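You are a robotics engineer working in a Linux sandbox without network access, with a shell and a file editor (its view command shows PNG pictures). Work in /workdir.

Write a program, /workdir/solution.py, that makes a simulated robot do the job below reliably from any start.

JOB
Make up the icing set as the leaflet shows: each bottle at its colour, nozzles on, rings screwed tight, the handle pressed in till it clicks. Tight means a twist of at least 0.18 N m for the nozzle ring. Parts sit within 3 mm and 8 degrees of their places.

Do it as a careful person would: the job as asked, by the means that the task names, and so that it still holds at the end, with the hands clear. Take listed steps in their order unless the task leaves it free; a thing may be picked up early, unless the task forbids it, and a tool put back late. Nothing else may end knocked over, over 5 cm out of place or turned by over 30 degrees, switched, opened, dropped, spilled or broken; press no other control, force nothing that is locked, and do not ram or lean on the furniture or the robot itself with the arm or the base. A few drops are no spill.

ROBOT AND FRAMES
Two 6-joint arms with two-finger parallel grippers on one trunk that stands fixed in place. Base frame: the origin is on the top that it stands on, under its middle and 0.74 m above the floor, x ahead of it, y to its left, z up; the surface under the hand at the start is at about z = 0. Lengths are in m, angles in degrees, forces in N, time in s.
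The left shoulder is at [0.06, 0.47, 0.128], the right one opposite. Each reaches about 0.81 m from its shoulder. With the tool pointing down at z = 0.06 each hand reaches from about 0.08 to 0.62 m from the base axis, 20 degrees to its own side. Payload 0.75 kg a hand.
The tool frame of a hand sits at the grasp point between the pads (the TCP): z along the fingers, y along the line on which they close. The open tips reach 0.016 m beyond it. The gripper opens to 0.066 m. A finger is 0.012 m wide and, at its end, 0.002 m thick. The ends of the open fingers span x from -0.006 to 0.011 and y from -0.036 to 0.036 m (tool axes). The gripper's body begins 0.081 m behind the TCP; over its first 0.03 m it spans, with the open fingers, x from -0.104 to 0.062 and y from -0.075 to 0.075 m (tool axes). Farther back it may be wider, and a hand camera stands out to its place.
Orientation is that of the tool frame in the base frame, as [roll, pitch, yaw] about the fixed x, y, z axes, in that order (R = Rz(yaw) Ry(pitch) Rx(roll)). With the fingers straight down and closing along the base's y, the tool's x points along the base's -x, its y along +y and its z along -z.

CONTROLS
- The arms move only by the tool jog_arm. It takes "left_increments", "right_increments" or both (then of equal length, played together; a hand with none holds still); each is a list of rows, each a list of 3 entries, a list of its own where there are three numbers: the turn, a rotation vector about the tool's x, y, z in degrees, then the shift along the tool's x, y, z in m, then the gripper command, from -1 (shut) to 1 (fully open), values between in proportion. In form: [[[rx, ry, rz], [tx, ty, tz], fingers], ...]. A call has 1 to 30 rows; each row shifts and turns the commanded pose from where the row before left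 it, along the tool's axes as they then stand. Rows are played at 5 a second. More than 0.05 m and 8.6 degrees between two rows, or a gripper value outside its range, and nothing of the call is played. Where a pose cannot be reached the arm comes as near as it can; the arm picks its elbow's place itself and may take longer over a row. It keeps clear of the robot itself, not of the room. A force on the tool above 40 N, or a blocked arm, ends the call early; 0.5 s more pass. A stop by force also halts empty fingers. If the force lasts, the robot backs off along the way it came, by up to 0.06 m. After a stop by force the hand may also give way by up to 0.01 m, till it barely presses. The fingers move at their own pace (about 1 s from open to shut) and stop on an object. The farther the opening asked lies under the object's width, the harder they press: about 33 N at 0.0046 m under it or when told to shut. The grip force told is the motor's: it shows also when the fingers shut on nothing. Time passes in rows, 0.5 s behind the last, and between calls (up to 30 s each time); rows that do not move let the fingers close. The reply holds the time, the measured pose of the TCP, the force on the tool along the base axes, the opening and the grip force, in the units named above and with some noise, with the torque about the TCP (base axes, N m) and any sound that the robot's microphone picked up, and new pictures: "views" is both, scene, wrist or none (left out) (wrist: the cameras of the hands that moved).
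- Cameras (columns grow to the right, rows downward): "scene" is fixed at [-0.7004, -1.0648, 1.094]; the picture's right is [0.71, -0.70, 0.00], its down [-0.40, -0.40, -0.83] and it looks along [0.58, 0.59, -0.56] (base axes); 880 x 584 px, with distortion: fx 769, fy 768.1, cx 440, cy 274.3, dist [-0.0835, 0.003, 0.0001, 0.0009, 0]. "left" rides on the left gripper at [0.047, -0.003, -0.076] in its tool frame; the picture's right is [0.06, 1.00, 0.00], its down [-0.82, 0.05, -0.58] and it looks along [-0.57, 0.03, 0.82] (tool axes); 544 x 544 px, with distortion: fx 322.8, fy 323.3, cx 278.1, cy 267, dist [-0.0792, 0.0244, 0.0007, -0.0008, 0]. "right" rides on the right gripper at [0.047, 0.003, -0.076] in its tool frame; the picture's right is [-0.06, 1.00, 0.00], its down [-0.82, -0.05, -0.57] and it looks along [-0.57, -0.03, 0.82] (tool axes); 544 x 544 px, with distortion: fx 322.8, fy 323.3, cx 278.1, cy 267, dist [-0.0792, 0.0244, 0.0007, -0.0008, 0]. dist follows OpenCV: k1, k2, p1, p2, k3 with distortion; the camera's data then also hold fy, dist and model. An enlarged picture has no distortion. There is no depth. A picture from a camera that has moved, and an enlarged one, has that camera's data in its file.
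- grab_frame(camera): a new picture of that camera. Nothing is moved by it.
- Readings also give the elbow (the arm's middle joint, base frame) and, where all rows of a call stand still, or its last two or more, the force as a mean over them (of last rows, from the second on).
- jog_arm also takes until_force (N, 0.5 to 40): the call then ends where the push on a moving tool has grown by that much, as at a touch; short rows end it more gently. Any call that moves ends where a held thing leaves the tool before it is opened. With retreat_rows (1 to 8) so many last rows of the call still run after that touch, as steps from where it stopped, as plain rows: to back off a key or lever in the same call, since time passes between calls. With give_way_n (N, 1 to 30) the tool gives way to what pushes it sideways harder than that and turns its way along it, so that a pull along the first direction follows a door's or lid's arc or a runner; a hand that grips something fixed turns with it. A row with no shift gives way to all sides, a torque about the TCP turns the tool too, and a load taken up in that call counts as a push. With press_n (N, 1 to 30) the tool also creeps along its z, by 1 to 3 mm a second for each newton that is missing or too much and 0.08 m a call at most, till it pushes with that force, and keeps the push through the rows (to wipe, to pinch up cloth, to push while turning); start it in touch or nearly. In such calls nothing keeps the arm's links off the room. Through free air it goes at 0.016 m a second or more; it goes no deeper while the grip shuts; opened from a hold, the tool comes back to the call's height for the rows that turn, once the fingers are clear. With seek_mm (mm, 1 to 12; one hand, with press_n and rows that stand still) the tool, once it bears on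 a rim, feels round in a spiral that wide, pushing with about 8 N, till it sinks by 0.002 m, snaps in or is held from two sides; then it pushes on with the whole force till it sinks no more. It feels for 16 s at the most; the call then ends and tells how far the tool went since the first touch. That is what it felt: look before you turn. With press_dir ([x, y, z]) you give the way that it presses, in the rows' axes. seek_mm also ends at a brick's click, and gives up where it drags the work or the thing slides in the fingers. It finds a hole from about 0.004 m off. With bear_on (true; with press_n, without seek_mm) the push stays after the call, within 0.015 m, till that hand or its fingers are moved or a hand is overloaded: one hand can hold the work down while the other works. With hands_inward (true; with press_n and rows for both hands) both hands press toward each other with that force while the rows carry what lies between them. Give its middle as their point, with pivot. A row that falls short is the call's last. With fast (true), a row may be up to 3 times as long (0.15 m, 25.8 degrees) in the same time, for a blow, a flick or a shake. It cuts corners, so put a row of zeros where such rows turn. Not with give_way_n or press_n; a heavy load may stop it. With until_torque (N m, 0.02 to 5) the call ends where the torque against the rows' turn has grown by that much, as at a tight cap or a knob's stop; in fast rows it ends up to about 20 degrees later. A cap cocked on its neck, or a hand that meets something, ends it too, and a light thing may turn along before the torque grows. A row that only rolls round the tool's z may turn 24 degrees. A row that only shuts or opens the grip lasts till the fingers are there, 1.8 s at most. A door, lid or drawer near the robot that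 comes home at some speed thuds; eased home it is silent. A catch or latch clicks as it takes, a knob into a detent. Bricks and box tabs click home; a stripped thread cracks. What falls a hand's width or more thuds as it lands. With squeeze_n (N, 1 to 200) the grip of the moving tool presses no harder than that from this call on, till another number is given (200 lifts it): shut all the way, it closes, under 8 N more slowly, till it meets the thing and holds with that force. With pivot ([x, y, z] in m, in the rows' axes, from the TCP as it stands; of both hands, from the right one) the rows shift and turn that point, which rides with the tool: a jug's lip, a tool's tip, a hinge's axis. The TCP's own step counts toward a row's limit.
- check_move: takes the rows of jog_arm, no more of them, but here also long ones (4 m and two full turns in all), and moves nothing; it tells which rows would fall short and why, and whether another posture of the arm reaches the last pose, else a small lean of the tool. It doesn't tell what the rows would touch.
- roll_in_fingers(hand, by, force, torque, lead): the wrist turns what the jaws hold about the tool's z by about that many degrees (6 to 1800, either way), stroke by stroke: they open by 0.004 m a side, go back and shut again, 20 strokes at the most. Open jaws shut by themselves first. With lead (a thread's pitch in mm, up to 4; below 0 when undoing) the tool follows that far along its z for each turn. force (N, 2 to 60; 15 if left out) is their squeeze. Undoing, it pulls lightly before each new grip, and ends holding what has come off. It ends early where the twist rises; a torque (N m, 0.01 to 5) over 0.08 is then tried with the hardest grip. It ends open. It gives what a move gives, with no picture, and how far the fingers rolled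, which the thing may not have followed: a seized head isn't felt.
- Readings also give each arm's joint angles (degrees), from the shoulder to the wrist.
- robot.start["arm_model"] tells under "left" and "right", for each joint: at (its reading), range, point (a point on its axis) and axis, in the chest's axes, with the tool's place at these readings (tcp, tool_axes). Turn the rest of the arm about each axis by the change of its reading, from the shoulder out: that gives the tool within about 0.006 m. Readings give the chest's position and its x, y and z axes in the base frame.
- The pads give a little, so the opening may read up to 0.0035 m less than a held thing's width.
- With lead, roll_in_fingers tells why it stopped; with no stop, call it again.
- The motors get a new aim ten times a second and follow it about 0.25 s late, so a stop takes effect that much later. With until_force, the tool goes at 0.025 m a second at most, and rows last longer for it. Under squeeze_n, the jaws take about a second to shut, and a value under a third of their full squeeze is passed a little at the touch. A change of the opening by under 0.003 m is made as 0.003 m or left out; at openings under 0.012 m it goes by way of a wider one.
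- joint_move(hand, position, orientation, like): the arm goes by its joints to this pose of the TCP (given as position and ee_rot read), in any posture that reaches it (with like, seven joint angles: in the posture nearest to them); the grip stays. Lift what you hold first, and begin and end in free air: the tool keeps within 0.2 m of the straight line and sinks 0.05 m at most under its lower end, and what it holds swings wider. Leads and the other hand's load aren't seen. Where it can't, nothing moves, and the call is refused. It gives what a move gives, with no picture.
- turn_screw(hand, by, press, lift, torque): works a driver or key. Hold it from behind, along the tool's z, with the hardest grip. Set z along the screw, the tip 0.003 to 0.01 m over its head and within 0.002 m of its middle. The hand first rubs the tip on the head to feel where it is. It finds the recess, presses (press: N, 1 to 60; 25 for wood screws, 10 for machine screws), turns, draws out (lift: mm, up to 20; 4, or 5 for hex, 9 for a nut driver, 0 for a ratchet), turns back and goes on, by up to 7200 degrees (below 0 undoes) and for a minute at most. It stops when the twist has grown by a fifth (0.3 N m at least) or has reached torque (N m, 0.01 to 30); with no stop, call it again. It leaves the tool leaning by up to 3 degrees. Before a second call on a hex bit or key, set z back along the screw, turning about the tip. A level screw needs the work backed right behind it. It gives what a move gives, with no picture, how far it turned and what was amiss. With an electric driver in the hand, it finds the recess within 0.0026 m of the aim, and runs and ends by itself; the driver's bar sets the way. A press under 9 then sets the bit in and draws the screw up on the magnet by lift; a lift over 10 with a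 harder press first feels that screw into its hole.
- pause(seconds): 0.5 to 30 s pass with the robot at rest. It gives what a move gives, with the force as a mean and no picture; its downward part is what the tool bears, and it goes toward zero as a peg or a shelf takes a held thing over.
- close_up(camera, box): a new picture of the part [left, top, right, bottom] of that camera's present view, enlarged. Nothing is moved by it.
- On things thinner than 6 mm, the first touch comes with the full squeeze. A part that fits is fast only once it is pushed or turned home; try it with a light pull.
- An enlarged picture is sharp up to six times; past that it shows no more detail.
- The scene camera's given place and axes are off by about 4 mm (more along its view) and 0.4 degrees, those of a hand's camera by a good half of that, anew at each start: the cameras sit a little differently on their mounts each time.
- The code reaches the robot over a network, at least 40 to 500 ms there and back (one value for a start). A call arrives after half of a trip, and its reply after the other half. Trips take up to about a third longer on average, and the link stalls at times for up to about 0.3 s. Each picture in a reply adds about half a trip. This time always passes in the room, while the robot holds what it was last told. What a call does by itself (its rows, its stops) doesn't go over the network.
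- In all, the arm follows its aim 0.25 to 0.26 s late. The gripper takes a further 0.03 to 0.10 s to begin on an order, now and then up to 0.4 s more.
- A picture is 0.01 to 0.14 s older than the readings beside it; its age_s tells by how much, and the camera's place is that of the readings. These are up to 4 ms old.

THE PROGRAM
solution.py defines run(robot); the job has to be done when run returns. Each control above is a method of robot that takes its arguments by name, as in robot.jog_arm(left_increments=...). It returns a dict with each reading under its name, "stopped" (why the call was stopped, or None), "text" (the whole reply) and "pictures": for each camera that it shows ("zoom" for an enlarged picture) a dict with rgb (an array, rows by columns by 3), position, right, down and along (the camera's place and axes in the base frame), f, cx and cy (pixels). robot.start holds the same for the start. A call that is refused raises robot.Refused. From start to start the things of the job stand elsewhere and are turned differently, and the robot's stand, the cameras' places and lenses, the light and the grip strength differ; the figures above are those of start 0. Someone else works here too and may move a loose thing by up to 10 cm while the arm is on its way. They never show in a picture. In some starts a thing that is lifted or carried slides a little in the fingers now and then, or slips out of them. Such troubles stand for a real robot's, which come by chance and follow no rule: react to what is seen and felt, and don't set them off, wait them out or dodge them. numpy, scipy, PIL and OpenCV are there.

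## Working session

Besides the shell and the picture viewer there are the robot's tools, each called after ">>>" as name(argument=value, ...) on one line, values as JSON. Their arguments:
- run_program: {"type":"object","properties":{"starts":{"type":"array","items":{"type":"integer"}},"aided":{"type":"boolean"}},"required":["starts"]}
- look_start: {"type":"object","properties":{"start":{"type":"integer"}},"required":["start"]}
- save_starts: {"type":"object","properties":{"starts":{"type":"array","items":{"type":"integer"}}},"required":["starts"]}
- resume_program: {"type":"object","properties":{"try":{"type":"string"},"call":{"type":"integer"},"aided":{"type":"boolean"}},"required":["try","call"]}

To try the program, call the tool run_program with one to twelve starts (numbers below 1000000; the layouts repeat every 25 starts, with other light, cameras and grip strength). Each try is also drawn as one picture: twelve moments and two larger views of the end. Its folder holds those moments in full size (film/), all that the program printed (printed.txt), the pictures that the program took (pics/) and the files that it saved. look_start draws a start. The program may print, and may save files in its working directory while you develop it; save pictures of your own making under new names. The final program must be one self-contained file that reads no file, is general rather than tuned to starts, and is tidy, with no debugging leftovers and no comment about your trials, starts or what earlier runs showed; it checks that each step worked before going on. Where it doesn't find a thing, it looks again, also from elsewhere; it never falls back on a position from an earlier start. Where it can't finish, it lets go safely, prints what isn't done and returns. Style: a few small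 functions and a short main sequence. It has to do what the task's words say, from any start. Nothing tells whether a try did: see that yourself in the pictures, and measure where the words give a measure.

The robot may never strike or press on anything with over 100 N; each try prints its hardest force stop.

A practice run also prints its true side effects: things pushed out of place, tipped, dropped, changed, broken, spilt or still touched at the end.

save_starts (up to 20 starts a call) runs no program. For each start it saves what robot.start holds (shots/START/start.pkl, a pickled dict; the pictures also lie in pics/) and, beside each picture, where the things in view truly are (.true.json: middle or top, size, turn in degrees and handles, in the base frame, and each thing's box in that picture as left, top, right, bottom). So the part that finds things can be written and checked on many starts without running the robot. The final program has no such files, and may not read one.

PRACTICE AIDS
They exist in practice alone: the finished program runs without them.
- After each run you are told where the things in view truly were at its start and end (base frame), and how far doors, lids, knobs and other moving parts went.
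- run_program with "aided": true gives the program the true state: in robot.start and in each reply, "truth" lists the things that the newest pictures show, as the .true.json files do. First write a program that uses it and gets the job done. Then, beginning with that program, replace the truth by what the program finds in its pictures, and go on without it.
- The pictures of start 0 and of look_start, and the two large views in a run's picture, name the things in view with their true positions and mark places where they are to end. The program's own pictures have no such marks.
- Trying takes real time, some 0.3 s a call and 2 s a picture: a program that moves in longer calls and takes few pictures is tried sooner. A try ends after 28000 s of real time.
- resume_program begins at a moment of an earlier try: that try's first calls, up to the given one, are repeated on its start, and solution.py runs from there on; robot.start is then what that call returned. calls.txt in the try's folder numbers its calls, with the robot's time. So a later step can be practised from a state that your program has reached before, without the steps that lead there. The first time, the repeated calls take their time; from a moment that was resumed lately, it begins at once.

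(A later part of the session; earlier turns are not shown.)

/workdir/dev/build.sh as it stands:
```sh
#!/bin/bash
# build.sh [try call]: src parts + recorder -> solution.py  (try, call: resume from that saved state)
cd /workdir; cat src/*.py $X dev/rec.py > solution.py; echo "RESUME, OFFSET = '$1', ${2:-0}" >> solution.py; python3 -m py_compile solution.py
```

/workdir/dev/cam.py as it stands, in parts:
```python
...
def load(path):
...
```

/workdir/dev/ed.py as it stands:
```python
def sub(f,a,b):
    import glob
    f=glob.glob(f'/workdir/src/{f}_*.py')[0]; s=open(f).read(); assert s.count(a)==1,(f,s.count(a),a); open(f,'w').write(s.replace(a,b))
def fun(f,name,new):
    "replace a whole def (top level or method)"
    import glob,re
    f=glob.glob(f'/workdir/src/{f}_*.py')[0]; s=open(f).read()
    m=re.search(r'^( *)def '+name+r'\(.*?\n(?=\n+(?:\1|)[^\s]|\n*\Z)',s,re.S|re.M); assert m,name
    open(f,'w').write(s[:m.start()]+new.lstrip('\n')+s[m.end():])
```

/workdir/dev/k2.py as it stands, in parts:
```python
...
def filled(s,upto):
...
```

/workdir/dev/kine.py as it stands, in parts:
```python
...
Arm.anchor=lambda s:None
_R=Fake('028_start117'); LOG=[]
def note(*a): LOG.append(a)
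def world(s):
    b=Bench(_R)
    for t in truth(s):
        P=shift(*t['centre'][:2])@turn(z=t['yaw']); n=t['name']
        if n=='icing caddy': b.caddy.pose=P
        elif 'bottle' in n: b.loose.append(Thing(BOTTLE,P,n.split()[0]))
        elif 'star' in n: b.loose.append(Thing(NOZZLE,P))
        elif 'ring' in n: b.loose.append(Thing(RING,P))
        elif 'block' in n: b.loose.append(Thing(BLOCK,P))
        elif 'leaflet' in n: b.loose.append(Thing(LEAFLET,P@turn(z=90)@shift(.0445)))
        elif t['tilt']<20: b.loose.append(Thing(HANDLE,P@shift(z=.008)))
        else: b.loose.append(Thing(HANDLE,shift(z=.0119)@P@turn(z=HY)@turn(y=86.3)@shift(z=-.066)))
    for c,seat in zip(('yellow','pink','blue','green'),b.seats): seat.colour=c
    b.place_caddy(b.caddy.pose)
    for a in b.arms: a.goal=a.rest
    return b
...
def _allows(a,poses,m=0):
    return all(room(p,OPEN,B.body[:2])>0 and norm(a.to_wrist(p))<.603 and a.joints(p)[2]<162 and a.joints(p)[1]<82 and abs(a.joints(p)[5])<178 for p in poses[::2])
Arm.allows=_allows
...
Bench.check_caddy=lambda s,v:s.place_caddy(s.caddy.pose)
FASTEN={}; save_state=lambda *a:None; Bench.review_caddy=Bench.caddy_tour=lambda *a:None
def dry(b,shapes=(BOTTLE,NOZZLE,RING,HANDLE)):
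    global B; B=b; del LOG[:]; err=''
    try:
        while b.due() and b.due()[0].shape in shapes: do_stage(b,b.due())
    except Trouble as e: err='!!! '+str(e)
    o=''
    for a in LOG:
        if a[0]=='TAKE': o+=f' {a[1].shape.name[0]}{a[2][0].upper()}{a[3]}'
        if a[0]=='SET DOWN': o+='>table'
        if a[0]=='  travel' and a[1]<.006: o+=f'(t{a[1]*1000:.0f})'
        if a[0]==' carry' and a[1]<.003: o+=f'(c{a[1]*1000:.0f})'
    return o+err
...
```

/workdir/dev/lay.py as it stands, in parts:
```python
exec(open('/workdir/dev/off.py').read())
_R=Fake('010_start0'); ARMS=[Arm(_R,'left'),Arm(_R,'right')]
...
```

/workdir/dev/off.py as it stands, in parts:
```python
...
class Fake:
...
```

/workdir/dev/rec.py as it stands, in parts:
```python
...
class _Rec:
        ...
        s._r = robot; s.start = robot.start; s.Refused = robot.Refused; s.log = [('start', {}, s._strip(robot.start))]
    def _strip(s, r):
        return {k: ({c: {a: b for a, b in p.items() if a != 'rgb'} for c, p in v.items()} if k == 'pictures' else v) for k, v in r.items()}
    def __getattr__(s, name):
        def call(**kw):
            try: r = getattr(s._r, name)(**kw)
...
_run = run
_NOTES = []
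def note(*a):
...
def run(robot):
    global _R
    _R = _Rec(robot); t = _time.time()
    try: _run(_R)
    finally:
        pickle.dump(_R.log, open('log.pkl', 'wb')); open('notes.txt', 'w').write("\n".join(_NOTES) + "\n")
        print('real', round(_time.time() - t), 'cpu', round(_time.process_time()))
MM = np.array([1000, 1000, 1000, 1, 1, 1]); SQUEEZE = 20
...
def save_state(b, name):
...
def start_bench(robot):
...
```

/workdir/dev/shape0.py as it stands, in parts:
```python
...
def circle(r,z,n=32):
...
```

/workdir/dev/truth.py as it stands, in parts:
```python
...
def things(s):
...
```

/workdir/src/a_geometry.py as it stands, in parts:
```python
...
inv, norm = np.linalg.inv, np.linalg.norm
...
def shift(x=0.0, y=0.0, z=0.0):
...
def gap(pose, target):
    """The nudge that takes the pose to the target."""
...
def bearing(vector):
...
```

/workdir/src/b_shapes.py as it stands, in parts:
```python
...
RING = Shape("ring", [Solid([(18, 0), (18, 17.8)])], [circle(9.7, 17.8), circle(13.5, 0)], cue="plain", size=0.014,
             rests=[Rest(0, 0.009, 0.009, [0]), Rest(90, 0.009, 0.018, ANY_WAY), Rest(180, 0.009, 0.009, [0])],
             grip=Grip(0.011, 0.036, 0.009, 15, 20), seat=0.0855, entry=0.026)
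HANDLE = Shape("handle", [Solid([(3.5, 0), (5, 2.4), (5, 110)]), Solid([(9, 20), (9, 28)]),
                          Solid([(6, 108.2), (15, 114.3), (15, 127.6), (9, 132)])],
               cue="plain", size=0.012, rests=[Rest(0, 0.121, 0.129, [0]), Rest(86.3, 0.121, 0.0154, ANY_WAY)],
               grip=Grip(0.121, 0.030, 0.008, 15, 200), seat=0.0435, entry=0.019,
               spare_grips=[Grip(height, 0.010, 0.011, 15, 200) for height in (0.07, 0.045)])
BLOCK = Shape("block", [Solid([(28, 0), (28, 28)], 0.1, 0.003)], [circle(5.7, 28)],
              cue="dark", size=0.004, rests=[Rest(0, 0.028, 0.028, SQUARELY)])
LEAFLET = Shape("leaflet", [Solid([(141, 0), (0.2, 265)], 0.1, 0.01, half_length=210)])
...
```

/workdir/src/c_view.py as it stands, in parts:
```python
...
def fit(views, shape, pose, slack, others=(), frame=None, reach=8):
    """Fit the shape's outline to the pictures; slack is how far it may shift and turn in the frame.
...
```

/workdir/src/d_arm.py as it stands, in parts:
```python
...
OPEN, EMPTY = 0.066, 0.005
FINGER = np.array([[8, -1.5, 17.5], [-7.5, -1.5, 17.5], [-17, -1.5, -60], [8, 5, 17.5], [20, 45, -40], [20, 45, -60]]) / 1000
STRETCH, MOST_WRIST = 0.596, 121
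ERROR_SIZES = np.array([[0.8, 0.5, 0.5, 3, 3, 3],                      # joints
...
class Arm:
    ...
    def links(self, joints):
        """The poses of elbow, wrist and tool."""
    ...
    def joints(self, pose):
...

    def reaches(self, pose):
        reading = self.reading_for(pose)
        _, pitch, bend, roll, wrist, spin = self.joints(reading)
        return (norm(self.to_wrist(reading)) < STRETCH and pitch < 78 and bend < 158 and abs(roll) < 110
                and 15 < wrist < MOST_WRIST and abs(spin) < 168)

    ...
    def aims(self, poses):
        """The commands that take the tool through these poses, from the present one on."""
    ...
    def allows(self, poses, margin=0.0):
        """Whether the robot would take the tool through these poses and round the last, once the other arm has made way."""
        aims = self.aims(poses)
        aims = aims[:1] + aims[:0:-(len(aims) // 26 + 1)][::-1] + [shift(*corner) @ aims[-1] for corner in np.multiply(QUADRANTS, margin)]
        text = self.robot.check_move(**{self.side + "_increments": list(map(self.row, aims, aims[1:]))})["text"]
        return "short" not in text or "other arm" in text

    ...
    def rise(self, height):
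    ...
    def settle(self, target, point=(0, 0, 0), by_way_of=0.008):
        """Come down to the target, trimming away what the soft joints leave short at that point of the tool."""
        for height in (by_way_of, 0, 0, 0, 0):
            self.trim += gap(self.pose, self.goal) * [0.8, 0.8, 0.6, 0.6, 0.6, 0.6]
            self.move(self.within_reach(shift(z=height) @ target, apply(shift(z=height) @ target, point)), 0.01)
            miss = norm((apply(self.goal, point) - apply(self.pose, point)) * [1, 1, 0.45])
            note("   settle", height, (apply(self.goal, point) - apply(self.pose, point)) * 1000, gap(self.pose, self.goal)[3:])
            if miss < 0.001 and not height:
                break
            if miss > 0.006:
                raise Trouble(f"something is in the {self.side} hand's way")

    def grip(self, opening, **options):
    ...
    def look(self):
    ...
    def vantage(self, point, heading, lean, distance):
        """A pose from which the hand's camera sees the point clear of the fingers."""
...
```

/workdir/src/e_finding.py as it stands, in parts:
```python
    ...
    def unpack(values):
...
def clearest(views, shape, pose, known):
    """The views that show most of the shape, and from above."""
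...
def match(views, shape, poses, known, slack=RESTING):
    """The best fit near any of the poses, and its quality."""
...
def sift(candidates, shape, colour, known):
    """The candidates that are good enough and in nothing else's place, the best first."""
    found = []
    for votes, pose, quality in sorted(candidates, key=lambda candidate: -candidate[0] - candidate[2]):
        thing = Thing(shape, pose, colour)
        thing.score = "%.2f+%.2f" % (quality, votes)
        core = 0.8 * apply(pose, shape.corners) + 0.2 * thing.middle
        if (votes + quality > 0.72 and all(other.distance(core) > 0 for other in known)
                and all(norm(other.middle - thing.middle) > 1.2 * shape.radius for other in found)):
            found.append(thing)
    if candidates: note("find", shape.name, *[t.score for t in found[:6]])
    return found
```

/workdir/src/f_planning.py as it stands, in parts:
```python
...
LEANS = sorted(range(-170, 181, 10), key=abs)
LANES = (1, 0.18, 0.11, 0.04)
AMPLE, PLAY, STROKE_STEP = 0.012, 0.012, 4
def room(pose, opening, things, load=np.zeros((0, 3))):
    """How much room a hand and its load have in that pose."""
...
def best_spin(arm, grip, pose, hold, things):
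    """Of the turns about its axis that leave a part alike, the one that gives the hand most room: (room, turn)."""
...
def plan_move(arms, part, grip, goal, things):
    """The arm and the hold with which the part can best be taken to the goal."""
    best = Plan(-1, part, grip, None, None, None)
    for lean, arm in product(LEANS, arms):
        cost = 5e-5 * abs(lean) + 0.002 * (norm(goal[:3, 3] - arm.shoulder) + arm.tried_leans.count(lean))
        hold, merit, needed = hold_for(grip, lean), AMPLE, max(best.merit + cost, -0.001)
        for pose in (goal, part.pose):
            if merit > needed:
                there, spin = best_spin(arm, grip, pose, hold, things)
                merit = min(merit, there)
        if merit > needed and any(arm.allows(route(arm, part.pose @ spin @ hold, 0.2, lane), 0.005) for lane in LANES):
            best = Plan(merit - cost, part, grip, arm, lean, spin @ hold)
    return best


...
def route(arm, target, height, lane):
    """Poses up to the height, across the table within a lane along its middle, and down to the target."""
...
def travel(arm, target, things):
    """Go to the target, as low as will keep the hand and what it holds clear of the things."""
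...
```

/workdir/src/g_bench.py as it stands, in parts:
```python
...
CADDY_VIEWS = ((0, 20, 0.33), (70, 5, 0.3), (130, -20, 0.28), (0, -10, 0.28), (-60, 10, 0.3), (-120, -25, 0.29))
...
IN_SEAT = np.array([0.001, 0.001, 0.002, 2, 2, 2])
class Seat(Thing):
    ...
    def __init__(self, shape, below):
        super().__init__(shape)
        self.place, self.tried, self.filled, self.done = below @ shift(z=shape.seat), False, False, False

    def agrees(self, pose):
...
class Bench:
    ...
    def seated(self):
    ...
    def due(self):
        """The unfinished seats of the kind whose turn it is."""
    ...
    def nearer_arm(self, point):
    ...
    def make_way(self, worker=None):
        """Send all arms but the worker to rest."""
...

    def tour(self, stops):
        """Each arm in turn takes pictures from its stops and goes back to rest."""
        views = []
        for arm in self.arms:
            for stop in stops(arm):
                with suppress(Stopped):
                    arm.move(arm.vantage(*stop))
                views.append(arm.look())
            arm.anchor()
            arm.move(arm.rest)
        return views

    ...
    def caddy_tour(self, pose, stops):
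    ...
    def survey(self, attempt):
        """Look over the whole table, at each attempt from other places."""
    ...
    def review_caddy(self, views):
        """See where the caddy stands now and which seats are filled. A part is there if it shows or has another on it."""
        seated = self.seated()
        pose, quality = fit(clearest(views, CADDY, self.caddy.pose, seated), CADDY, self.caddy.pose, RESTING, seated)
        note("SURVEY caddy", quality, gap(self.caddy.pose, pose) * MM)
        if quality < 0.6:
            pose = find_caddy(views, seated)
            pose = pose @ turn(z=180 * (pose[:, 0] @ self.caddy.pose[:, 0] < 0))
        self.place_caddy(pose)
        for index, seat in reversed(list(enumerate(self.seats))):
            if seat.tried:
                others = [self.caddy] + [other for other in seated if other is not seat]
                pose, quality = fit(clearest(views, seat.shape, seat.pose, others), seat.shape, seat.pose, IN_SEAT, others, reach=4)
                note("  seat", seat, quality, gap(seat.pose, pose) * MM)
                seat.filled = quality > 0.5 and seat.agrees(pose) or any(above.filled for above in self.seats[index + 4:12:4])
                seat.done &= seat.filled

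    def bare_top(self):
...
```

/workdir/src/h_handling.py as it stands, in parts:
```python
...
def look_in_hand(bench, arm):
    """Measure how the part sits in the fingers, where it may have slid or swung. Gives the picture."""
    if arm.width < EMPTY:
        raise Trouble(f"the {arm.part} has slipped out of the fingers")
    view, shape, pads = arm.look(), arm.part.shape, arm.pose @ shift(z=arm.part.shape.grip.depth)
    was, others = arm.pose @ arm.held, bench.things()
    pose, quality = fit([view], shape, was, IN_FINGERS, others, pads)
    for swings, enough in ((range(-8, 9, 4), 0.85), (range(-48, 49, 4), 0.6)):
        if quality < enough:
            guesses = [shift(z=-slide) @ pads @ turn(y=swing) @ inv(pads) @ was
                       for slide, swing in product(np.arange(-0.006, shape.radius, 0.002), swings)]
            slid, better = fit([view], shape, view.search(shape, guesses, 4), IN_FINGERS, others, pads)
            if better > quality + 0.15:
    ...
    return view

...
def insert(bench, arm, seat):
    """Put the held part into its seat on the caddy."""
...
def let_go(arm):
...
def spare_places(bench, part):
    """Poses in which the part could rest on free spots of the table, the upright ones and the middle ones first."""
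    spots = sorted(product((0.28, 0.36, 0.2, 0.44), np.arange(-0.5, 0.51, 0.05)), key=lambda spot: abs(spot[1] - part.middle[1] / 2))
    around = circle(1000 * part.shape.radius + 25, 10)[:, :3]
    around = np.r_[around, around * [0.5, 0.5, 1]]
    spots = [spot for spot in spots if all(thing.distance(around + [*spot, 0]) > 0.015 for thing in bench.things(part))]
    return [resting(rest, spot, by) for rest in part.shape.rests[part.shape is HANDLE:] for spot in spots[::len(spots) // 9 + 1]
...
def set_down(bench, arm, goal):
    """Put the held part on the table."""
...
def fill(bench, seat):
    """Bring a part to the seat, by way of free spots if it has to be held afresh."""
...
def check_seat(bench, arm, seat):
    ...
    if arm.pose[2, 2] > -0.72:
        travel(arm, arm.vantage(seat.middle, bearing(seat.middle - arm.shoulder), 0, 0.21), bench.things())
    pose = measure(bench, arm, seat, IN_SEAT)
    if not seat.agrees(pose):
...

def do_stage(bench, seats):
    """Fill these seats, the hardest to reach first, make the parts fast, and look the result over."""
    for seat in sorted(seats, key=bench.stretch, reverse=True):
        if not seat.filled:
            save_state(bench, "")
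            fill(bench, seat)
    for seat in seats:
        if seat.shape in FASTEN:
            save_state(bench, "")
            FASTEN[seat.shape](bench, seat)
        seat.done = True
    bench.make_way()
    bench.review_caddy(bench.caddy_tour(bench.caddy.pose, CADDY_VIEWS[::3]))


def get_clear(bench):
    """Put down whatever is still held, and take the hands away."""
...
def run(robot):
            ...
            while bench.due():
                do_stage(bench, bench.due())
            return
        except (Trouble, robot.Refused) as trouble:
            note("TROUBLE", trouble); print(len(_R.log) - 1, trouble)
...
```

View /tmp/m.png

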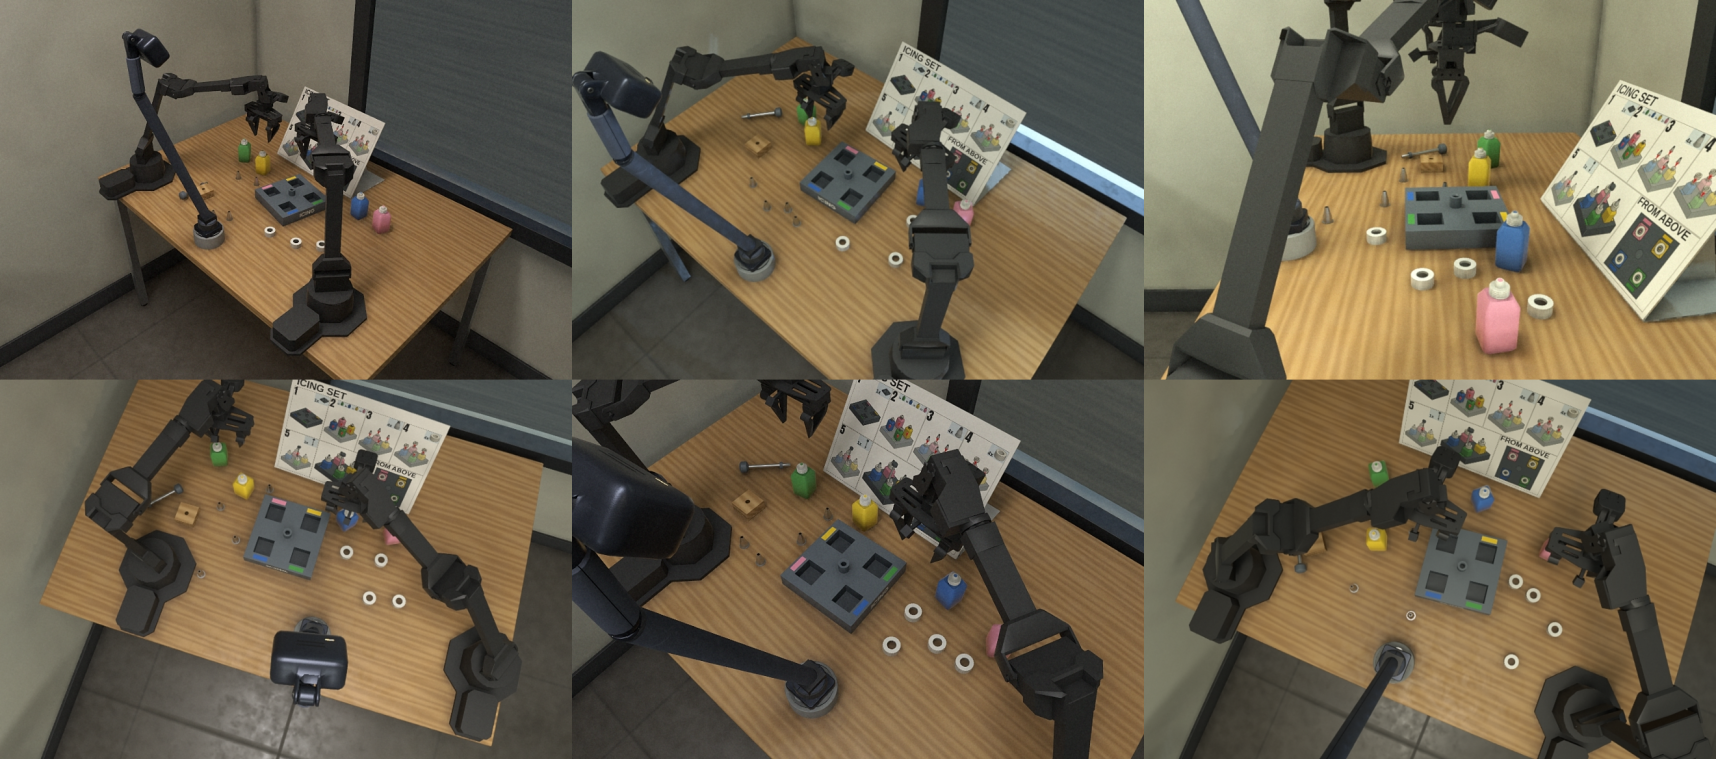

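```bash
cd /workdir && python3 - <<'E'
import re,glob,numpy as np,pickle
np.set_printoptions(precision=1,suppress=True,linewidth=200)
D={}
for f in sorted(glob.glob('runs/02[4679]*/notes.txt')):
    for l in open(f):
        m=re.match(r'\[(\d+)\] +settle ([\d.]+) \[(.*?)\]',l)
        if m:
            g=np.array(m[3].split(),float); D.setdefault(m[2],[]).append((round(float(np.linalg.norm(g*[1,1,.45])),1),g.tolist(),f[5:-10].replace('_start','/'),int(m[1])))
for k,v in D.items():
    v.sort(reverse=True); print(k,len(v),'med',v[len(v)//2][0],'p99',v[len(v)//100][0],*[f'{x[0]}{x[1]}{x[2]}:{x[3]}' for x in v[:6]])
for f in sorted(glob.glob('runs/02[479]*/notes.txt')):
    o='';on=False
    for l in open(f):
        w=l.split()
        if 'TAKE' in l: on='handle' in l; o+=f' |{w[3][0]}{w[4]}' if on else ''
        elif on and 'in hand' in l:
            g=np.array(l.split('[')[2].split(']')[0].split(),float); o+=f' {float(w[3])*100:.0f}({g[4]:.0f};{l.split("tilt ")[-1].split()[0]})'
    if o: print(f[14:-10],o[:170])
L=pickle.load(open('runs/029_start115/log.pkl','rb'))
print([(i,r['right_elbow'][1],r['left_elbow'][1]) for i,(n,k,r) in enumerate(L) if isinstance(r,dict) and 'right_elbow' in r and max(-r['right_elbow'][1],r['left_elbow'][1])>.585 and n=='jog_arm'])
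E
```

```text
0.02 416 med 1.0 p99 3.9 4.1[3.3, -2.4, 1.3]029/117:134 4.1[0.5, -3.1, 5.8]029/117:445 4.1[-0.6, -3.3, 5.3]024/8:518 4.0[0.3, -3.4, 4.6]027/117:910 3.9[1.4, -2.8, 5.1]027/119:427 3.7[1.1, 3.3, 3.1]027/116:232
0 2623 med 1.0 p99 2.8 7.4[0.4, -5.5, -11.1]029/114:99 4.1[-1.1, 2.1, -7.4]024/2:81 4.0[0.9, -3.2, 5.0]024/2:113 3.8[-1.9, 2.2, -5.4]029/110:121 3.8[-3.1, -0.8, -4.7]024/7:189 3.6[-2.0, 2.7, -2.9]024/8:474
0.008 403 med 1.3 p99 5.2 7.1[3.9, 3.5, 10.7]029/114:88 5.6[2.4, -3.6, 7.9]026/13:154 5.4[0.4, -3.7, 8.6]024/10:122 5.2[1.8, 3.2, 8.3]027/105:117 5.2[1.8, -3.5, 7.4]029/113:158 4.9[1.8, 3.9, 5.3]029/103:112
0.004 578 med 1.1 p99 3.7 4.4[0.4, -1.6, -9.0]029/122:607 4.1[-1.9, 1.7, -7.2]024/8:740 3.9[2.6, -2.2, 4.0]027/118:640 3.9[-0.3, 1.0, -8.3]027/121:827 3.8[-0.7, -0.8, -8.2]027/105:757 3.7[2.3, 2.8, 2.0]024/23:808
1  |l60 100(-0;87/86) 90(-1;1/1) 83(1;2/1) 90(-0;0/1) 97(-0;1/1)
2  |l20 89(-0;0/0) 86(0;0/1) 87(-0;0/0) 83(-0;1/0)
6  |l70 85(-1;86/85) 95(1;2/1) 97(0;1/0) 95(-0;1/0)
7  |l40 76(0;87/87) 89(-0;0/0) 88(-1;0/1) 88(1;1/1) 80(1;1/1)
8  |l50 74(-0;87/86) 94(-1;1/1) 96(0;1/0) 96(-0;0/1)
9  |l40 99(0;87/87) 91(-0;1/1) 92(-0;0/0) 94(0;0/0)
100  |l50 93(0;87/87) 94(-1;0/0) 97(-0;1/0) 95(0;1/0)
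104  |l50 93(-0;87/86) 97(-0;1/1) 99(-0;1/0) 99(0;1/0)
105  |l20 99(0;0/1) 92(-0;1/1) 89(0;0/0) 86(-0;0/0)
111  |l0 88(0;0/0) 80(-0;1/1) 81(-0;0/0) 87(-1;1/1)
116  |l30 88(0;86/86) 78(-0;0/0) 65(-0;1/0) 82(-0;1/0)
118  |l0 94(-0;1/1) 88(0;1/1) 90(-0;1/0) 86(-0;1/0)
119  |l50 99(-1;87/86) 97(-0;1/0) 98(-0;1/0) 96(-0;1/1)
120  |l50 96(-1;86/86) 95(-1;0/1) 96(-0;1/0) 98(1;2/0)
121  |l120 96(-0;86/87) 93(-0;86/87) 80(-0;86/86) |l50 85(-0;86/86) 97(-0;1/0) 98(-0;1/0) 94(-0;1/0)
103  |l0 88(0;0/0) 79(0;1/2) 83(-0;0/0) 76(1;0/1)
110  |l40 93(-0;87/86) 93(-0;0/0) 95(-0;0/1) 95(1;1/0)
112  |l50 98(-0;86/86) 98(-1;0/1) 93(-1;1/1) 91(-0;2/1) 92(-1;0/1)
113  |l50 96(-0;87/86) 85(-0;0/0) 89(0;0/0) 90(0;0/0)
115  |l50 87(-0;87/86) 95(-0;0/0) 99(-1;1/1) 96(-0;0/1) |r0 |r10 |l20
117  |l50 82(-1;87/86) 96(-0;1/0) 94(-0;1/0) 95(-0;1/0)
122  |l0 96(0;0/0) 83(0;2/2) 85(0;0/0) 83(-0;1/0)
123  |l-70 93(-0;86/86) 96(-0;0/0) 94(-0;0/0) 97(-0;0/0)
124  |l-30 88(0;87/87) 75(-0;1/0) 94(-8;0/8) 98(-0;8/0) 96(-0;9/1) |r0 |l20
[(926, -0.592, 0.47), (928, -0.592, 0.47), (929, -0.5881, 0.47), (1059, -0.6181, 0.47), (1061, -0.6181, 0.47), (1062, -0.611, 0.47), (1251, -0.47, 0.64), (1252, -0.47, 0.6368), (1253, -0.47, 0.63)]
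```

```bash
cd /workdir && python3 - <<'E'
import re,glob,numpy as np
for f in sorted(glob.glob('runs/02[34679]*/notes.txt')):
    prev='';pl=''
    for l in open(f):
        w=l.split()
        if 'TAKE' in l: t=' '.join(w[2:-1]).replace('left','L').replace('right','R')[-12:]
        elif 'in hand' in l:
            g=np.array(l.split('[')[2].split(']')[0].split(),float)
            if (np.linalg.norm(g[:3])>3.5 or abs(g[4])>3.5) and not(f[5:-10]=='024_start3'): print(f[5:-10].replace('_start','/'),w[0],t,'low' if 'lower' in prev else '','q',w[3][:4],g[[0,2,4]],'|',re.sub(r' +',' ',l.split('true-est')[-1].split('yaw')[0]),'was',re.sub(r' +',' ',pl.split('true-est')[-1].split('yaw')[0]))
            pl=l
        prev=l
E
```

```text
024/1 [305] nozzle R 30 low q 0.84 [ 2.1 -2.7  3.8] |  [-5.5 0.4 -2. ] tilt 0/3  was  [-7.1 -2.7 -0.8] tilt 1/4 
024/10 [273] nozzle L 0  q 0.65 [ 1.  -4.4 -4.2] |  [-3.1 -2. -6.3] tilt 0/4  was  [-4.5 -0.6 -1.3] tilt 1/1 
024/2 [235] nozzle R 0  q 0.69 [ 0.9 -4.4 -3.8] |  [-2.3 -0.3 -7.8] tilt 1/4  was  [-2.9 -2.3 -3.5] tilt 0/1 
024/2 [262] nozzle R 20  q 0.79 [ 0.3 -1.7 -4.2] |  [-3.8 -1.4 -1.1] tilt 4/4  was  [-2.8 -0.6 1. ] tilt 0/1 
024/23 [225] nozzle R 10  q 0.73 [ 0.9 -3.9 -0.2] |  [ 1.1 2.4 -2.6] tilt 0/0  was  [0.7 0.4 0.2] tilt 1/1 
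024/23 [235] nozzle R 10  q 0.56 [ 1.4 -4.5 -2.3] |  [ 0.6 2.1 -7.8] tilt 1/2  was  [ 0. 1.1 -3.1] tilt 1/0 
024/23 [323] nozzle L 0  q 0.68 [ 1.6 -4.7 -2.2] |  [ 2.7 -0.8 -3.4] tilt 0/2  was  [ 0.1 1.1 -2.4] tilt 0/0 
024/6 [457] nozzle L 0 low q 0.65 [ 0.7 -3.8 -3.3] |  [ 2.9 -3. -4.6] tilt 0/3  was  [ 2.3 -2.3 -2.3] tilt 0/1 
024/6 [540] nozzle L 0  q 0.67 [ 1.2 -4.3 -1.2] |  [ 1.3 0.1 -4.2] tilt 0/1  was  [ 2.9 -3. -4.6] tilt 0/3 
024/6 [625] ring R 10  q 0.92 [1.6 3.7 1.6] |  [ 2.2 -0.5 -1.4] tilt 1/2  was  [-0. -0.7 -1. ] tilt 0/0 
024/7 [291] nozzle L 10  q 0.66 [ 0.3 -3.6 -4.6] |  [-1.4 -2.8 -2.7] tilt 3/4  was  [-2.8 0.2 0.6] tilt 0/3 
024/8 [299] nozzle L 20 low q 0.6 [ 2.1 -0.7  4.6] |  [-1.9 -2.6 0. ] tilt 1/4  was  [-2. -0.8 -0.1] tilt 1/0 
024/8 [326] nozzle L 10  q 0.59 [ 7.7 -0.6 40.1] |  [-2.5 -0. 3.1] tilt 1/40  was  [-0.2 -1.5 -0.8] tilt 0/1 
024/8 [1179] handle L 50  q 0.74 [-1.5  3.9 -0.4] |  [ 0.9 -2.6 3.3] tilt 87/86  was  [-0.9 -0.1 -0.9] tilt 1/1 
024/9 [225] nozzle R 10  q 0.68 [ 1.2 -4.4 -2.1] |  [-0.7 -1.3 -5. ] tilt 0/2  was  [-1.2 -2.2 -0.3] tilt 1/1 
027/105 [81]  bottle L 30  q 0.67 [ 1.2  4.  -0.4] |  [ 0.4 1.3 -0.2] tilt 1/0  was  [-1.1 0.1 -0.6] tilt 1/2 
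027/111 [493] ring R 0  q 0.94 [0.8 5.5 2.8] |  [-0.1 -0.9 -1. ] tilt 2/3  was  [ 0.6 -0.8 -0.8] tilt 1/1 
029/112 [86]  bottle L 30  q 0.75 [3.5 4.6 0.6] |  [-3.7 -2.9 -0.5] tilt 1/1  was  [-3. -2.8 -6.6] tilt 2/1 
029/113 [303] nozzle L 0 low q 0.76 [-0.1 -0.3  4.4] |  [-2.1 3.3 -0.5] tilt 4/4  was  [-1.2 2.4 -1.3] tilt 0/0 
029/114 [87]  bottle R 40  q 0.78 [ 2.9  6.7 -0.5] |  [ 6.4 -1.9 -0.7] tilt 1/1  was  [ 4. -0.1 -0.9] tilt 0/2 
029/115 [142]  bottle R 10  q 0.77 [1.6 7.3 1.6] |  [ 0. -0.5 -0.2] tilt 2/2  was  [1.4 0.7 0.2] tilt 1/1 
029/124 [258] nozzle R 20  q 0.67 [-1.1 -3.7  3.3] |  [ 3.1 -1.3 -0.5] tilt 1/4  was  [ 1.7 -0.2 0.5] tilt 1/0 
029/124 [901] handle L -30  q 0.93 [-14.5 -10.2  -8.2] |  [11.5 -3.3 -0.6] tilt 0/8  was  [ 3.1 -1. 0.8] tilt 1/0 
```

```bash
cd /workdir && python3 - <<'E'
import sys; sys.path.insert(0,'dev')
from ed import *
# keep the arm off the wall
sub('d',"STRETCH, MOST_WRIST = 0.596, 121","STRETCH, MOST_WRIST, MOST_OUTBOARD = 0.596, 121, 0.6")
sub('d','''    def reaches(self, pose):
''','''    def inboard(self, pose):
        """Whether elbow, wrist and tool keep within the robot's own width, beyond which there may be a wall."""
        return all(abs(link[1, 3]) < MOST_OUTBOARD for link in self.links(self.joints(pose)))

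    def reaches(self, pose):
''')
sub('d',"and 15 < wrist < MOST_WRIST and abs(spin) < 168)","and 15 < wrist < MOST_WRIST and abs(spin) < 168 and self.inboard(reading))")
sub('d','''return "short" not in text or "other arm" in text''','''return all(map(self.inboard, aims[1:])) and ("short" not in text or "other arm" in text)''')
sub('d',"            if miss > 0.006:\n","            if miss > 0.0065 + height:\n")
sub('e',"if (votes + quality > 0.72 and","if (quality > max(0.45, 0.72 - votes) and")
# holds in which the camera cannot see the far end
sub('f',"""        cost = 5e-5 * abs(lean) + 0.002 * (norm(goal[:3, 3] - arm.shoulder) + arm.tried_leans.count(lean))
""","""        cost = (5e-5 * abs(lean) + 0.4 * grip.height ** 2 * (lean in END_ON)
                + 0.002 * (norm(goal[:3, 3] - arm.shoulder) + arm.tried_leans.count(lean)))
""")
sub('f',"LANES = (1,","END_ON = range(-50, 0, 10)                                             # leans at which the camera looks along a held part\nLANES = (1,")
sub('h',"for swings, enough in ((range(-8, 9, 4), 0.85), (range(-48, 49, 4), 0.6)):","for swings, enough in (([0], 0.85), (range(-48, 49, 4), 0.45)):")
sub('h',"""    around = circle(1000 * part.shape.radius + 25, 10)[:, :3]
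    around = np.r_[around, around * [0.5, 0.5, 1]]
""","""    around = np.vstack([circle(radius, 10)[:, :3] for radius in np.linspace(0, 1000 * part.shape.radius + 25, 6)])
""")
fun('h','get_clear','''
def put_away(bench, arm):
    """Put the held part on the first free spot that takes it."""
    for goal in spare_places(bench, arm.part):
        merit, spin = best_spin(arm, arm.part.shape.grip, goal, inv(arm.held), bench.things())
        if arm.width > EMPTY and merit > 0.002 and arm.allows(route(arm, goal @ spin @ inv(arm.held), 0.2, 1)):
            with suppress(Trouble):
                arm.rise(0.04)
                return set_down(bench, arm, goal)


def get_clear(bench):
    """Put down whatever is still held, and take the hands away."""
    for arm in bench.arms:
        with suppress(Trouble, bench.robot.Refused):
            if arm.part:
                put_away(bench, arm)
            if not np.allclose(arm.goal, arm.rest):
                let_go(arm)
        arm.opening = OPEN
    with suppress(Trouble, bench.robot.Refused):
        bench.make_way()
''')
fun('h','do_stage','''
def do_stage(bench, seats):
    """Fill these seats, the hardest to reach first. Then make the parts fast or, if they stay loose, look them over."""
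    for seat in sorted(seats, key=bench.stretch, reverse=True):
        if not seat.filled:
            save_state(bench, "")
            fill(bench, seat)
    if seats[0].shape in FASTEN:
        for seat in seats:
            save_state(bench, "")
            FASTEN[seat.shape](bench, seat)
            seat.fast = True
    else:
        bench.make_way()
        bench.review_caddy(bench.caddy_tour(bench.caddy.pose, CADDY_VIEWS[::3]))
''')
sub('h',"""                do_stage(bench, bench.due())
            return
""","""                do_stage(bench, bench.due())
            return bench.make_way()
""")
sub('h',"        travel(arm, arm.vantage(seat.middle, bearing(seat.middle - arm.shoulder), 0, 0.21), bench.things())\n","        bench.draw_near(arm, seat)\n")
sub('g',"""self.place, self.tried, self.filled, self.done = below @ shift(z=shape.seat), False, False, False
""","""self.place, self.tried, self.filled, self.fast = below @ shift(z=shape.seat), False, False, False

    @property
    def done(self):
        return self.fast if self.shape in (RING, HANDLE) else self.filled
""")
sub('g','''    def tour(self, stops):
''','''    def draw_near(self, arm, seat, aside=0):
        """Bring the hand's camera close to the seat."""
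        self.make_way(arm)
        travel(arm, arm.vantage(seat.middle, bearing(seat.middle - arm.shoulder) + aside, 0, 0.21), self.things())

    def close_looks(self, seat):
        arm = self.nearer_arm(seat.middle)
        for aside in (0, 80 * arm.sign):
            self.draw_near(arm, seat, aside)
            yield arm.look()

    def shows(self, seat, views):
        """Whether the pictures show a part sitting right in the seat."""
        others = [self.caddy] + [other for other in self.seated() if other is not seat]
        pose, quality = fit(clearest(views, seat.shape, seat.pose, others), seat.shape, seat.pose, IN_SEAT, others, reach=4)
        note("  seat", seat, quality, gap(seat.pose, pose) * MM, len(views))
        return quality > 0.5 and seat.agrees(pose)

    def tour(self, stops):
''')
sub('g','''            if seat.tried:
                others = [self.caddy] + [other for other in seated if other is not seat]
                pose, quality = fit(clearest(views, seat.shape, seat.pose, others), seat.shape, seat.pose, IN_SEAT, others, reach=4)
                note("  seat", seat, quality, gap(seat.pose, pose) * MM)
                seat.filled = quality > 0.5 and seat.agrees(pose) or any(above.filled for above in self.seats[index + 4:12:4])
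                seat.done &= seat.filled
''','''            if seat.tried and not seat.fast and not any(above.filled for above in self.seats[index + 4:12:4]):
                seat.filled = self.shows(seat, views) or any(self.shows(seat, [view]) for view in self.close_looks(seat))
''')
sub('g',"See where the caddy stands now and which seats are filled. A part is there if it shows or has another on it.","See where the caddy stands now, and whether the parts that could come off it are there.")
s=open('dev/rec.py').read()
s=s.replace("""    def _strip(s, r):
        return {k: ({c: {a: b for a, b in p.items() if a != 'rgb'} for""","""    def _strip(s, r):
        jpg = lambda rgb: cv2.imencode('.jpg', rgb, [cv2.IMWRITE_JPEG_QUALITY, 96, cv2.IMWRITE_JPEG_SAMPLING_FACTOR, cv2.IMWRITE_JPEG_SAMPLING_FACTOR_444])[1]
        for c, p in r.get('pictures', {}).items(): _IMG[len(vars(s).get('log', [])), c] = jpg(p['rgb'])
        return {k: ({c: {a: b for a, b in p.items() if a != 'rgb'} for""").replace("_NOTES = []","_NOTES = []; _IMG = {}").replace("""        print('real',""","""        for i in range(0, len(_IMG), 150): pickle.dump(dict(list(_IMG.items())[i:i + 150]), open(f'img{i}.pkl', 'wb'))
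        print('real',""")
open('dev/rec.py','w').write(s)
open('dev/unpack.py','w').write('''# unpack.py runs...: rebuild pics/ from img*.pkl
import pickle,glob,sys,os,cv2
for run in sys.argv[1:]:
    d=f'/workdir/runs/{run}'
    if os.path.isdir(d+'/pics'): continue
    os.makedirs(d+'/pics')
    for f in glob.glob(d+'/img*.pkl'):
        for (n,c),j in pickle.load(open(f,'rb')).items(): cv2.imwrite(f'{d}/pics/{n:04d}_{c}.png',cv2.imdecode(j,1)[:,:,::-1],[cv2.IMWRITE_PNG_COMPRESSION,1])
''')
E
cat > /tmp/fake.py <<'E'
import re
s=open('/workdir/dev/off.py').read()
if 'class Shot' not in s:
    s+='''
class Shot:
    class Refused(Exception): pass
    def __init__(s,n=0): s.start=pickle.load(open(f'/workdir/shots/{n}/start.pkl','rb'))
'''
    open('/workdir/dev/off.py','w').write(s)
for f in ('kine','st'):
    t=open(f'/workdir/dev/{f}.py').read().replace("Fake('028_start117')","Shot()").replace("return all(room(p,OPEN,B.body[:2])>0 and","return all(a.inboard(p) and room(p,OPEN,B.body[:2])>0 and"); open(f'/workdir/dev/{f}.py','w').write(t)
E
python3 /tmp/fake.py; (python3 dev/kine.py 0 2 4 6 8 10 12 14 16 18 20 22 24 > /tmp/k1 2>&1 & python3 dev/kine.py 1 3 5 7 9 11 13 15 17 19 21 23 > /tmp/k2 2>&1; wait); sort -n /tmp/k1 /tmp/k2
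```

```text
Still running in the background as job /tmp/bash_jobs.1000/63f4c3d7a27c (pid 1461).
```

```bash
cd /workdir && cat > dev/x_11.py <<'E'


def probe(bench, groups):
    for group in groups:
        for view in bench.close_looks(bench.seats[group[0]]):
            for i in group:
                note("PROBE", bench.seats[i].shape.name, bench.seats[i].filled); bench.shows(bench.seats[i], [view])


def run(robot):
    bench = start_bench(robot)
    bench.survey(0)
    probe(bench, [[0], [2]])
    for seats, groups in ((bench.seats[:4], [[i + 4, i] for i in range(4)] + [[12]]), (bench.seats[4:8], [[i + 4, i + 8] for i in range(4)]), (bench.seats[12:], [[12]])):
        for attempt in range(1, 4):
            try:
                do_stage(bench, seats); break
            except Trouble as trouble:
                note("TROUBLE", trouble); print(len(_R.log) - 1, trouble)
                get_clear(bench); bench.survey(attempt)
        save_state(bench, "")
        probe(bench, groups)
    bench.make_way()
    note("PROBE far True"); bench.shows(bench.seats[12], bench.caddy_tour(bench.caddy.pose, CADDY_VIEWS[::3]))
E
X=dev/x_11.py dev/build.sh; sleep 120; sort -n /tmp/k1 /tmp/k2
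```

```text
(no output)
```

```bash
ps aux --sort=-%cpu | head -5; cat /tmp/k1 /tmp/k2; cat /tmp/bash_jobs.1000/63f4c3d7a27c/stderr; env | grep -i thread
```

```text
USER       PID %CPU %MEM    VSZ   RSS TTY      STAT START   TIME COMMAND
root         1  0.4  0.3  63052 12908 ?        S<Ll 20:18   0:04 /process_api --firecracker-init --addr 0.0.0.0:2024 --max-ws-buffer-size 32768 --block-local-connections --log-vsock-port 5002 --control-vsock-port 5001 --listen-vsock-port 2024 --tcp-readiness-only --auth-required
```

```bash
cd /workdir && kill -- -$(cat /tmp/bash_jobs.1000/63f4c3d7a27c/pid); sed -i 's/^FASTEN={}; /FASTEN={RING:lambda *a:None,HANDLE:lambda *a:None}; /' dev/kine.py; (timeout 570 python3 dev/kine.py 0 2 4 6 8 10 12 14 16 18 20 22 > /tmp/k1 2>&1 & timeout 570 python3 dev/kine.py 24 1 3 5 7 9 11 13 15 17 19 21 23 > /tmp/k2 2>&1; wait); sort -n /tmp/k1 /tmp/k2
```

```text
0  bL40 bL10 bR0 bR0 nR0 nR0 nL20 nL0 rR-10 rR0 rR0 rR0 hL90>table hL50 49
1  bR30 bL40 bR0 bR0 nR0 nR10 nR20 nL10 rR0 rR0 rR0 rR0 hL50 44
2  bL30 bL20 bR10 bR0 nR0 nR0 nL10 nL0 rR-10 rR0 rR0 rR0 hL20 48
3  bR0 bR0 bL0 bL0 nL0 nL0 nL0 nL0 rL10 rR-20 rR0 rR0 hL0 53
4  bR30 bR20 bL10 bL0 nL10 nL0 nL0 nL0 rL0 rL10 rR-10 rR0 hL50 47
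5  bL30 bR10 bL10 bR0 nR20 nL20 nL10 nL0 rL10 rR-10 rR0 rR0 hL20 46
6  bL20 bR0 bL0 bR0 nR0 nR10 nL0 nL0 rL0 rR-10 rR0 rR0 hL50 55
7  bL30 bR20 bL10 bR0 nR0 nR0 nL10 nL0 rR-20 rR-10 rR0 rR0 hL50 51
8  bR10 bL0 bR0 bL0 nR-10 nL0 nL0 nL0 rL0 rR-10 rR0 rR0 hL50 54
9  bL20 bL0 bR0 bR0 nR10 nR10 nL10 nL0 rR0 rR0 rR0 rR0 hL50 42
10  bR20 bL10 bR10 bL0 nR10 nL0 nL0 nL0 rL10 rR-10 rR0 rR10 hL100>table hL50 61
11  bR40 bR20 bL10 bL0 nL10 nL0 nL0 nL0 rL0 rL10 rR-20 rR0 hL0 48
12  bL30 bL10 bR10 bR0 nR10 nL20 nL0 nL0 rR-10 rR0 rR0 rR0 hL50 50
13  bR40 bR20 bL0 bL0 nL0 nL0 nL0 nL0 rL0 rL20 rR-10 rR0 hL50 47
14  bR40 bR20 bL10 bL0 nL10 nL0 nL0 nL0 rL0 rL20 rR-10 rR0 hL50 46
15  bL30 bL20 bR10 bR0 nR0 nR10 nL10 nL0 rR-10 rR0 rR0 rR0 hL50 48
16  bR20 bR10 bL20 bL0 nR10 nL0 nL0 nL0 rL20 rR-20 rR0!!! a ring is not to be seen 39
17  bL30 bL0 bL0 bL0 nL0 nL0 nL0 nL-10 rL0 rL10 rR-20 rR-10 hL90>table hL50(t-1000)!!! the left arm finds no way 135
18  bR40 bL20 bL0 bL0 nL0 nL0 nL0 nL0 rL0 rL0 rL10 rR-10 hL0 42
24  bL30 bL20 bR0 bR10 nR0 nR20 nL10 nL0 rR0 rR0 rR0 rR0 hL40 48
```

```bash
cd /workdir && cat > /tmp/t.py <<'E'
exec(open('/workdir/dev/kine.py').read())
b=world(17)
for s in b.seats[:12]: s.tried=s.filled=s.fast=True
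b.loose=[t for t in b.loose if t.shape in (HANDLE,BLOCK,LEAFLET)]
_t=travel
def travel(arm,target,things):
    for p in (arm.goal,target): print(p[:3,3]*1000,arm.joints(p),[round(l[1,3],3) for l in arm.links(arm.joints(p))])
    try: _t(arm,target,things)
    except Trouble:
        for p in route(arm,target,.2,1)[::2]: print('  ',p[:3,3]*1000,arm.joints(p),np.array([l[1,3] for l in arm.links(arm.joints(p))])*1000,_allows(arm,[p]))
        raise
print(dry(b))
E
python3 /tmp/t.py 2>&1 | sed 's/np.float64//g' | tail -30
```

```text
   [ 90.5 318.4 337.3] [-74.5 -18.2  85.4  -3.7 120.4 -35.8] [562.4 295.9 318.4] True
   [ 71.2 339.7 349.1] [-50.5 -26.8  90.7 -25.7 120.7 -15.8] [576.8 368.9 339.7] True
   [ 52. 361. 361.] [ -0.2 -32.4 108.1 -60.  140.8  28.2] [470.8 469.7 361. ] True
   [ 32.7 382.2 372.8] [ -3.  -28.4 118.9 -75.3 152.5  20.9] [477.9 462.1 382.2] True
   [ 13.4 403.5 384.6] [  -7.6  -30.3  134.6 -106.5  157.8  -11.6] [490.6 452.2 403.5] True
   [ -5.8 424.7 396.5] [   7.5  -42.8  148.1 -155.1  154.4  -83.7] [443.  480.9 424.7] True
   [-25.1 446.  408.3] [ 60.4 -42.5 144.4 143.3 148.7 168.3] [290.3 545.6 446. ] True
   [-44.4 467.3 420.1] [ 76.2 -32.8 128.  115.1 146.1 127.8] [309.4 599.4 467.3] True
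   [-63.6 488.5 432. ] [117.7 -14.7  78.   59.  143.8 176.9] [401.5 638.9 488.5] False
   [-63.6 488.5 432. ] [ 82.7 -27.  108.1  94.1 141.1  99.7] [332.5 626.5 488.5] False
   [-63.6 488.5 432. ] [ 84.6 -26.1 106.4  92.3 141.2  84.2] [336.1 630.4 488.5] False
   [-63.6 488.5 432. ] [ 86.4 -25.3 104.8  90.5 141.4  68.8] [339.6 633.9 488.5] False
   [-63.6 488.5 432. ] [ 88.1 -24.5 103.1  88.7 141.5  53.5] [343.2 637.1 488.5] False
   [-63.6 488.5 432. ] [ 89.9 -23.8 101.5  86.9 141.6  38.2] [346.9 639.9 488.5] False
   [-63.6 488.5 432. ] [ 91.7 -23.   99.8  85.1 141.8  23.1] [350.5 642.4 488.5] False
   [-63.6 488.5 432. ] [ 93.4 -22.3  98.2  83.3 141.9   8. ] [354.1 644.4 488.5] False
   [-63.6 488.5 432. ] [ 95.2 -21.7  96.5  81.5 142.   -7.1] [357.8 646.2 488.5] False
   [-63.6 488.5 432. ] [ 97.  -21.   94.9  79.7 142.1 -22. ] [361.4 647.5 488.5] False
   [-63.6 488.5 432. ] [ 98.8 -20.3  93.3  77.8 142.3 -36.9] [365.1 648.5 488.5] False
   [-63.6 488.5 432. ] [100.6 -19.7  91.7  76.  142.4 -51.8] [368.7 649.1 488.5] False
   [-63.6 488.5 432. ] [102.4 -19.1  90.1  74.2 142.5 -66.6] [372.4 649.3 488.5] False
   [-63.6 488.5 432. ] [104.2 -18.5  88.5  72.3 142.6 -81.3] [376.  649.2 488.5] False
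   [-63.6 488.5 432. ] [106.  -17.9  86.9  70.5 142.8 -96. ] [379.7 648.7 488.5] False
   [-63.6 488.5 432. ] [ 107.9  -17.4   85.4   68.6  142.9 -110.6] [383.3 647.9 488.5] False
   [-63.6 488.5 432. ] [ 109.8  -16.8   83.8   66.7  143.1 -125.2] [387.  646.8 488.5] False
   [-63.6 488.5 432. ] [ 111.7  -16.3   82.3   64.8  143.2 -139.7] [390.6 645.3 488.5] False
   [-63.6 488.5 432. ] [ 113.7  -15.7   80.9   62.9  143.4 -154.2] [394.2 643.5 488.5] False
   [-63.6 488.5 432. ] [ 115.7  -15.2   79.4   61.   143.6 -168.7] [397.9 641.3 488.5] False
   [-63.6 488.5 432. ] [139.7  -1.2  85.   77.8 160.2 -99.4] [465.9 658.7 488.5] False
 hL90>table hL50(t-1000)!!! the left arm finds no way
```

```bash
cd /workdir && python3 /tmp/t.py 2>&1 | sed 's/np.float64//g' | grep -v "^   "
```

```text
[280. 470. 300.] [ -0.1 -13.4  89.1   0.  104.3  -0.1] [(0.47), (0.47), (0.47)]
[248.6 584.4  65.8] [ 28.   -6.2 130.    4.3  55.1 -75.4] [(0.455), (0.572), (0.584)]
[248.6 584.4  73.4] [ 28.   -7.2 129.1   4.2  57.  -75.3] [(0.452), (0.572), (0.584)]
[359.5 350.   73.4] [-22.8  10.3 111.1   1.7  55.2 -23.7] [(0.449), (0.35), (0.35)]
[359.5 350.   96.4] [-22.8   8.1 108.7   1.7  59.8 -23.6] [(0.454), (0.35), (0.35)]
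[364.7 350.   65.8] [-15.9  35.9  83.9  -9.4  95.4 -13.8] [(0.421), (0.35), (0.35)]
[364.7 350.   71.8] [-15.9  35.3  83.5  -9.4  96.3 -13.9] [(0.422), (0.35), (0.35)]
[244.7 148.3 218.6] [-70.3 -11.7 117.3  37.1  32.9 -49.4] [(0.529), (0.257), (0.148)]
[244.7 148.3 242.6] [-70.3 -12.8 113.5  33.   37.  -44.4] [(0.534), (0.257), (0.148)]
[-63.6 488.5 432. ] [139.7  -1.2  85.   77.8 160.2 -99.4] [(0.466), (0.659), (0.489)]
 hL90>table hL50(t-1000)!!! the left arm finds no way
```

```bash
cd /workdir && python3 - <<'E'
import sys; sys.path.insert(0,'dev')
from ed import *
fun('d','inboard','''
    def outboard(self, pose):
        """How far elbow, wrist or tool stick out to the side, where there may be a wall."""
        return max(abs(link[1, 3]) for link in self.links(self.joints(pose))) - abs(self.shoulder[1])
''')
sub('d',"STRETCH, MOST_WRIST, MOST_OUTBOARD = 0.596, 121, 0.6","STRETCH, MOST_WRIST = 0.596, 121")
sub('d',"self.inboard(reading))","self.outboard(reading) < 0.13)")
sub('d',"all(map(self.inboard, aims[1:]))","max(map(self.outboard, aims[1:])) < 0.145")
s=open('dev/kine.py').read().replace("a.inboard(p)","a.outboard(p)<.14").replace("for a in b.arms: a.goal=a.rest","for a in b.arms: a.goal=a.rest; a.mount=shift(.047,0,-.076)")
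open('dev/kine.py','w').write(s)
E
X=dev/x_11.py dev/build.sh; (timeout 570 python3 dev/kine.py 17 20 22 > /tmp/k1 2>&1 & timeout 570 python3 dev/kine.py 19 21 23 > /tmp/k2 2>&1; wait); sort -n /tmp/k1 /tmp/k2
```

```text
17  bL30 bL0 bL0 bL0 nL0 nL0 nL0 nL-10 rL0 rL10 rR-20 rR-10 hL90>table hL50 48
19  bR40 bR20 bL10 bL0 nL10 nL0 nL0 nL0 rL0 rL10 rR-10 rR0 hL50 46
20  bR30 bR0 bL0 bL0 nL0 nL0 nL0 nL0 rL0 rL0 rR-20 rR-10 hL70 47
21  bL30 bR10 bL0 bR0 nR10 nL10 nL10 nL0 rL10 rR-20!!! a ring is not to be seen 30
22  bR0 bR0 bL0 bL0 nR10 nL0 nL0 nL0 rL10 rL10 rR0 rR0 hL0 47
23  bL10 bL0 bR0 bR0 nR0 nL0 nL0 nL0 rR0 rR0 rR0 rR-10 hL50 52
```

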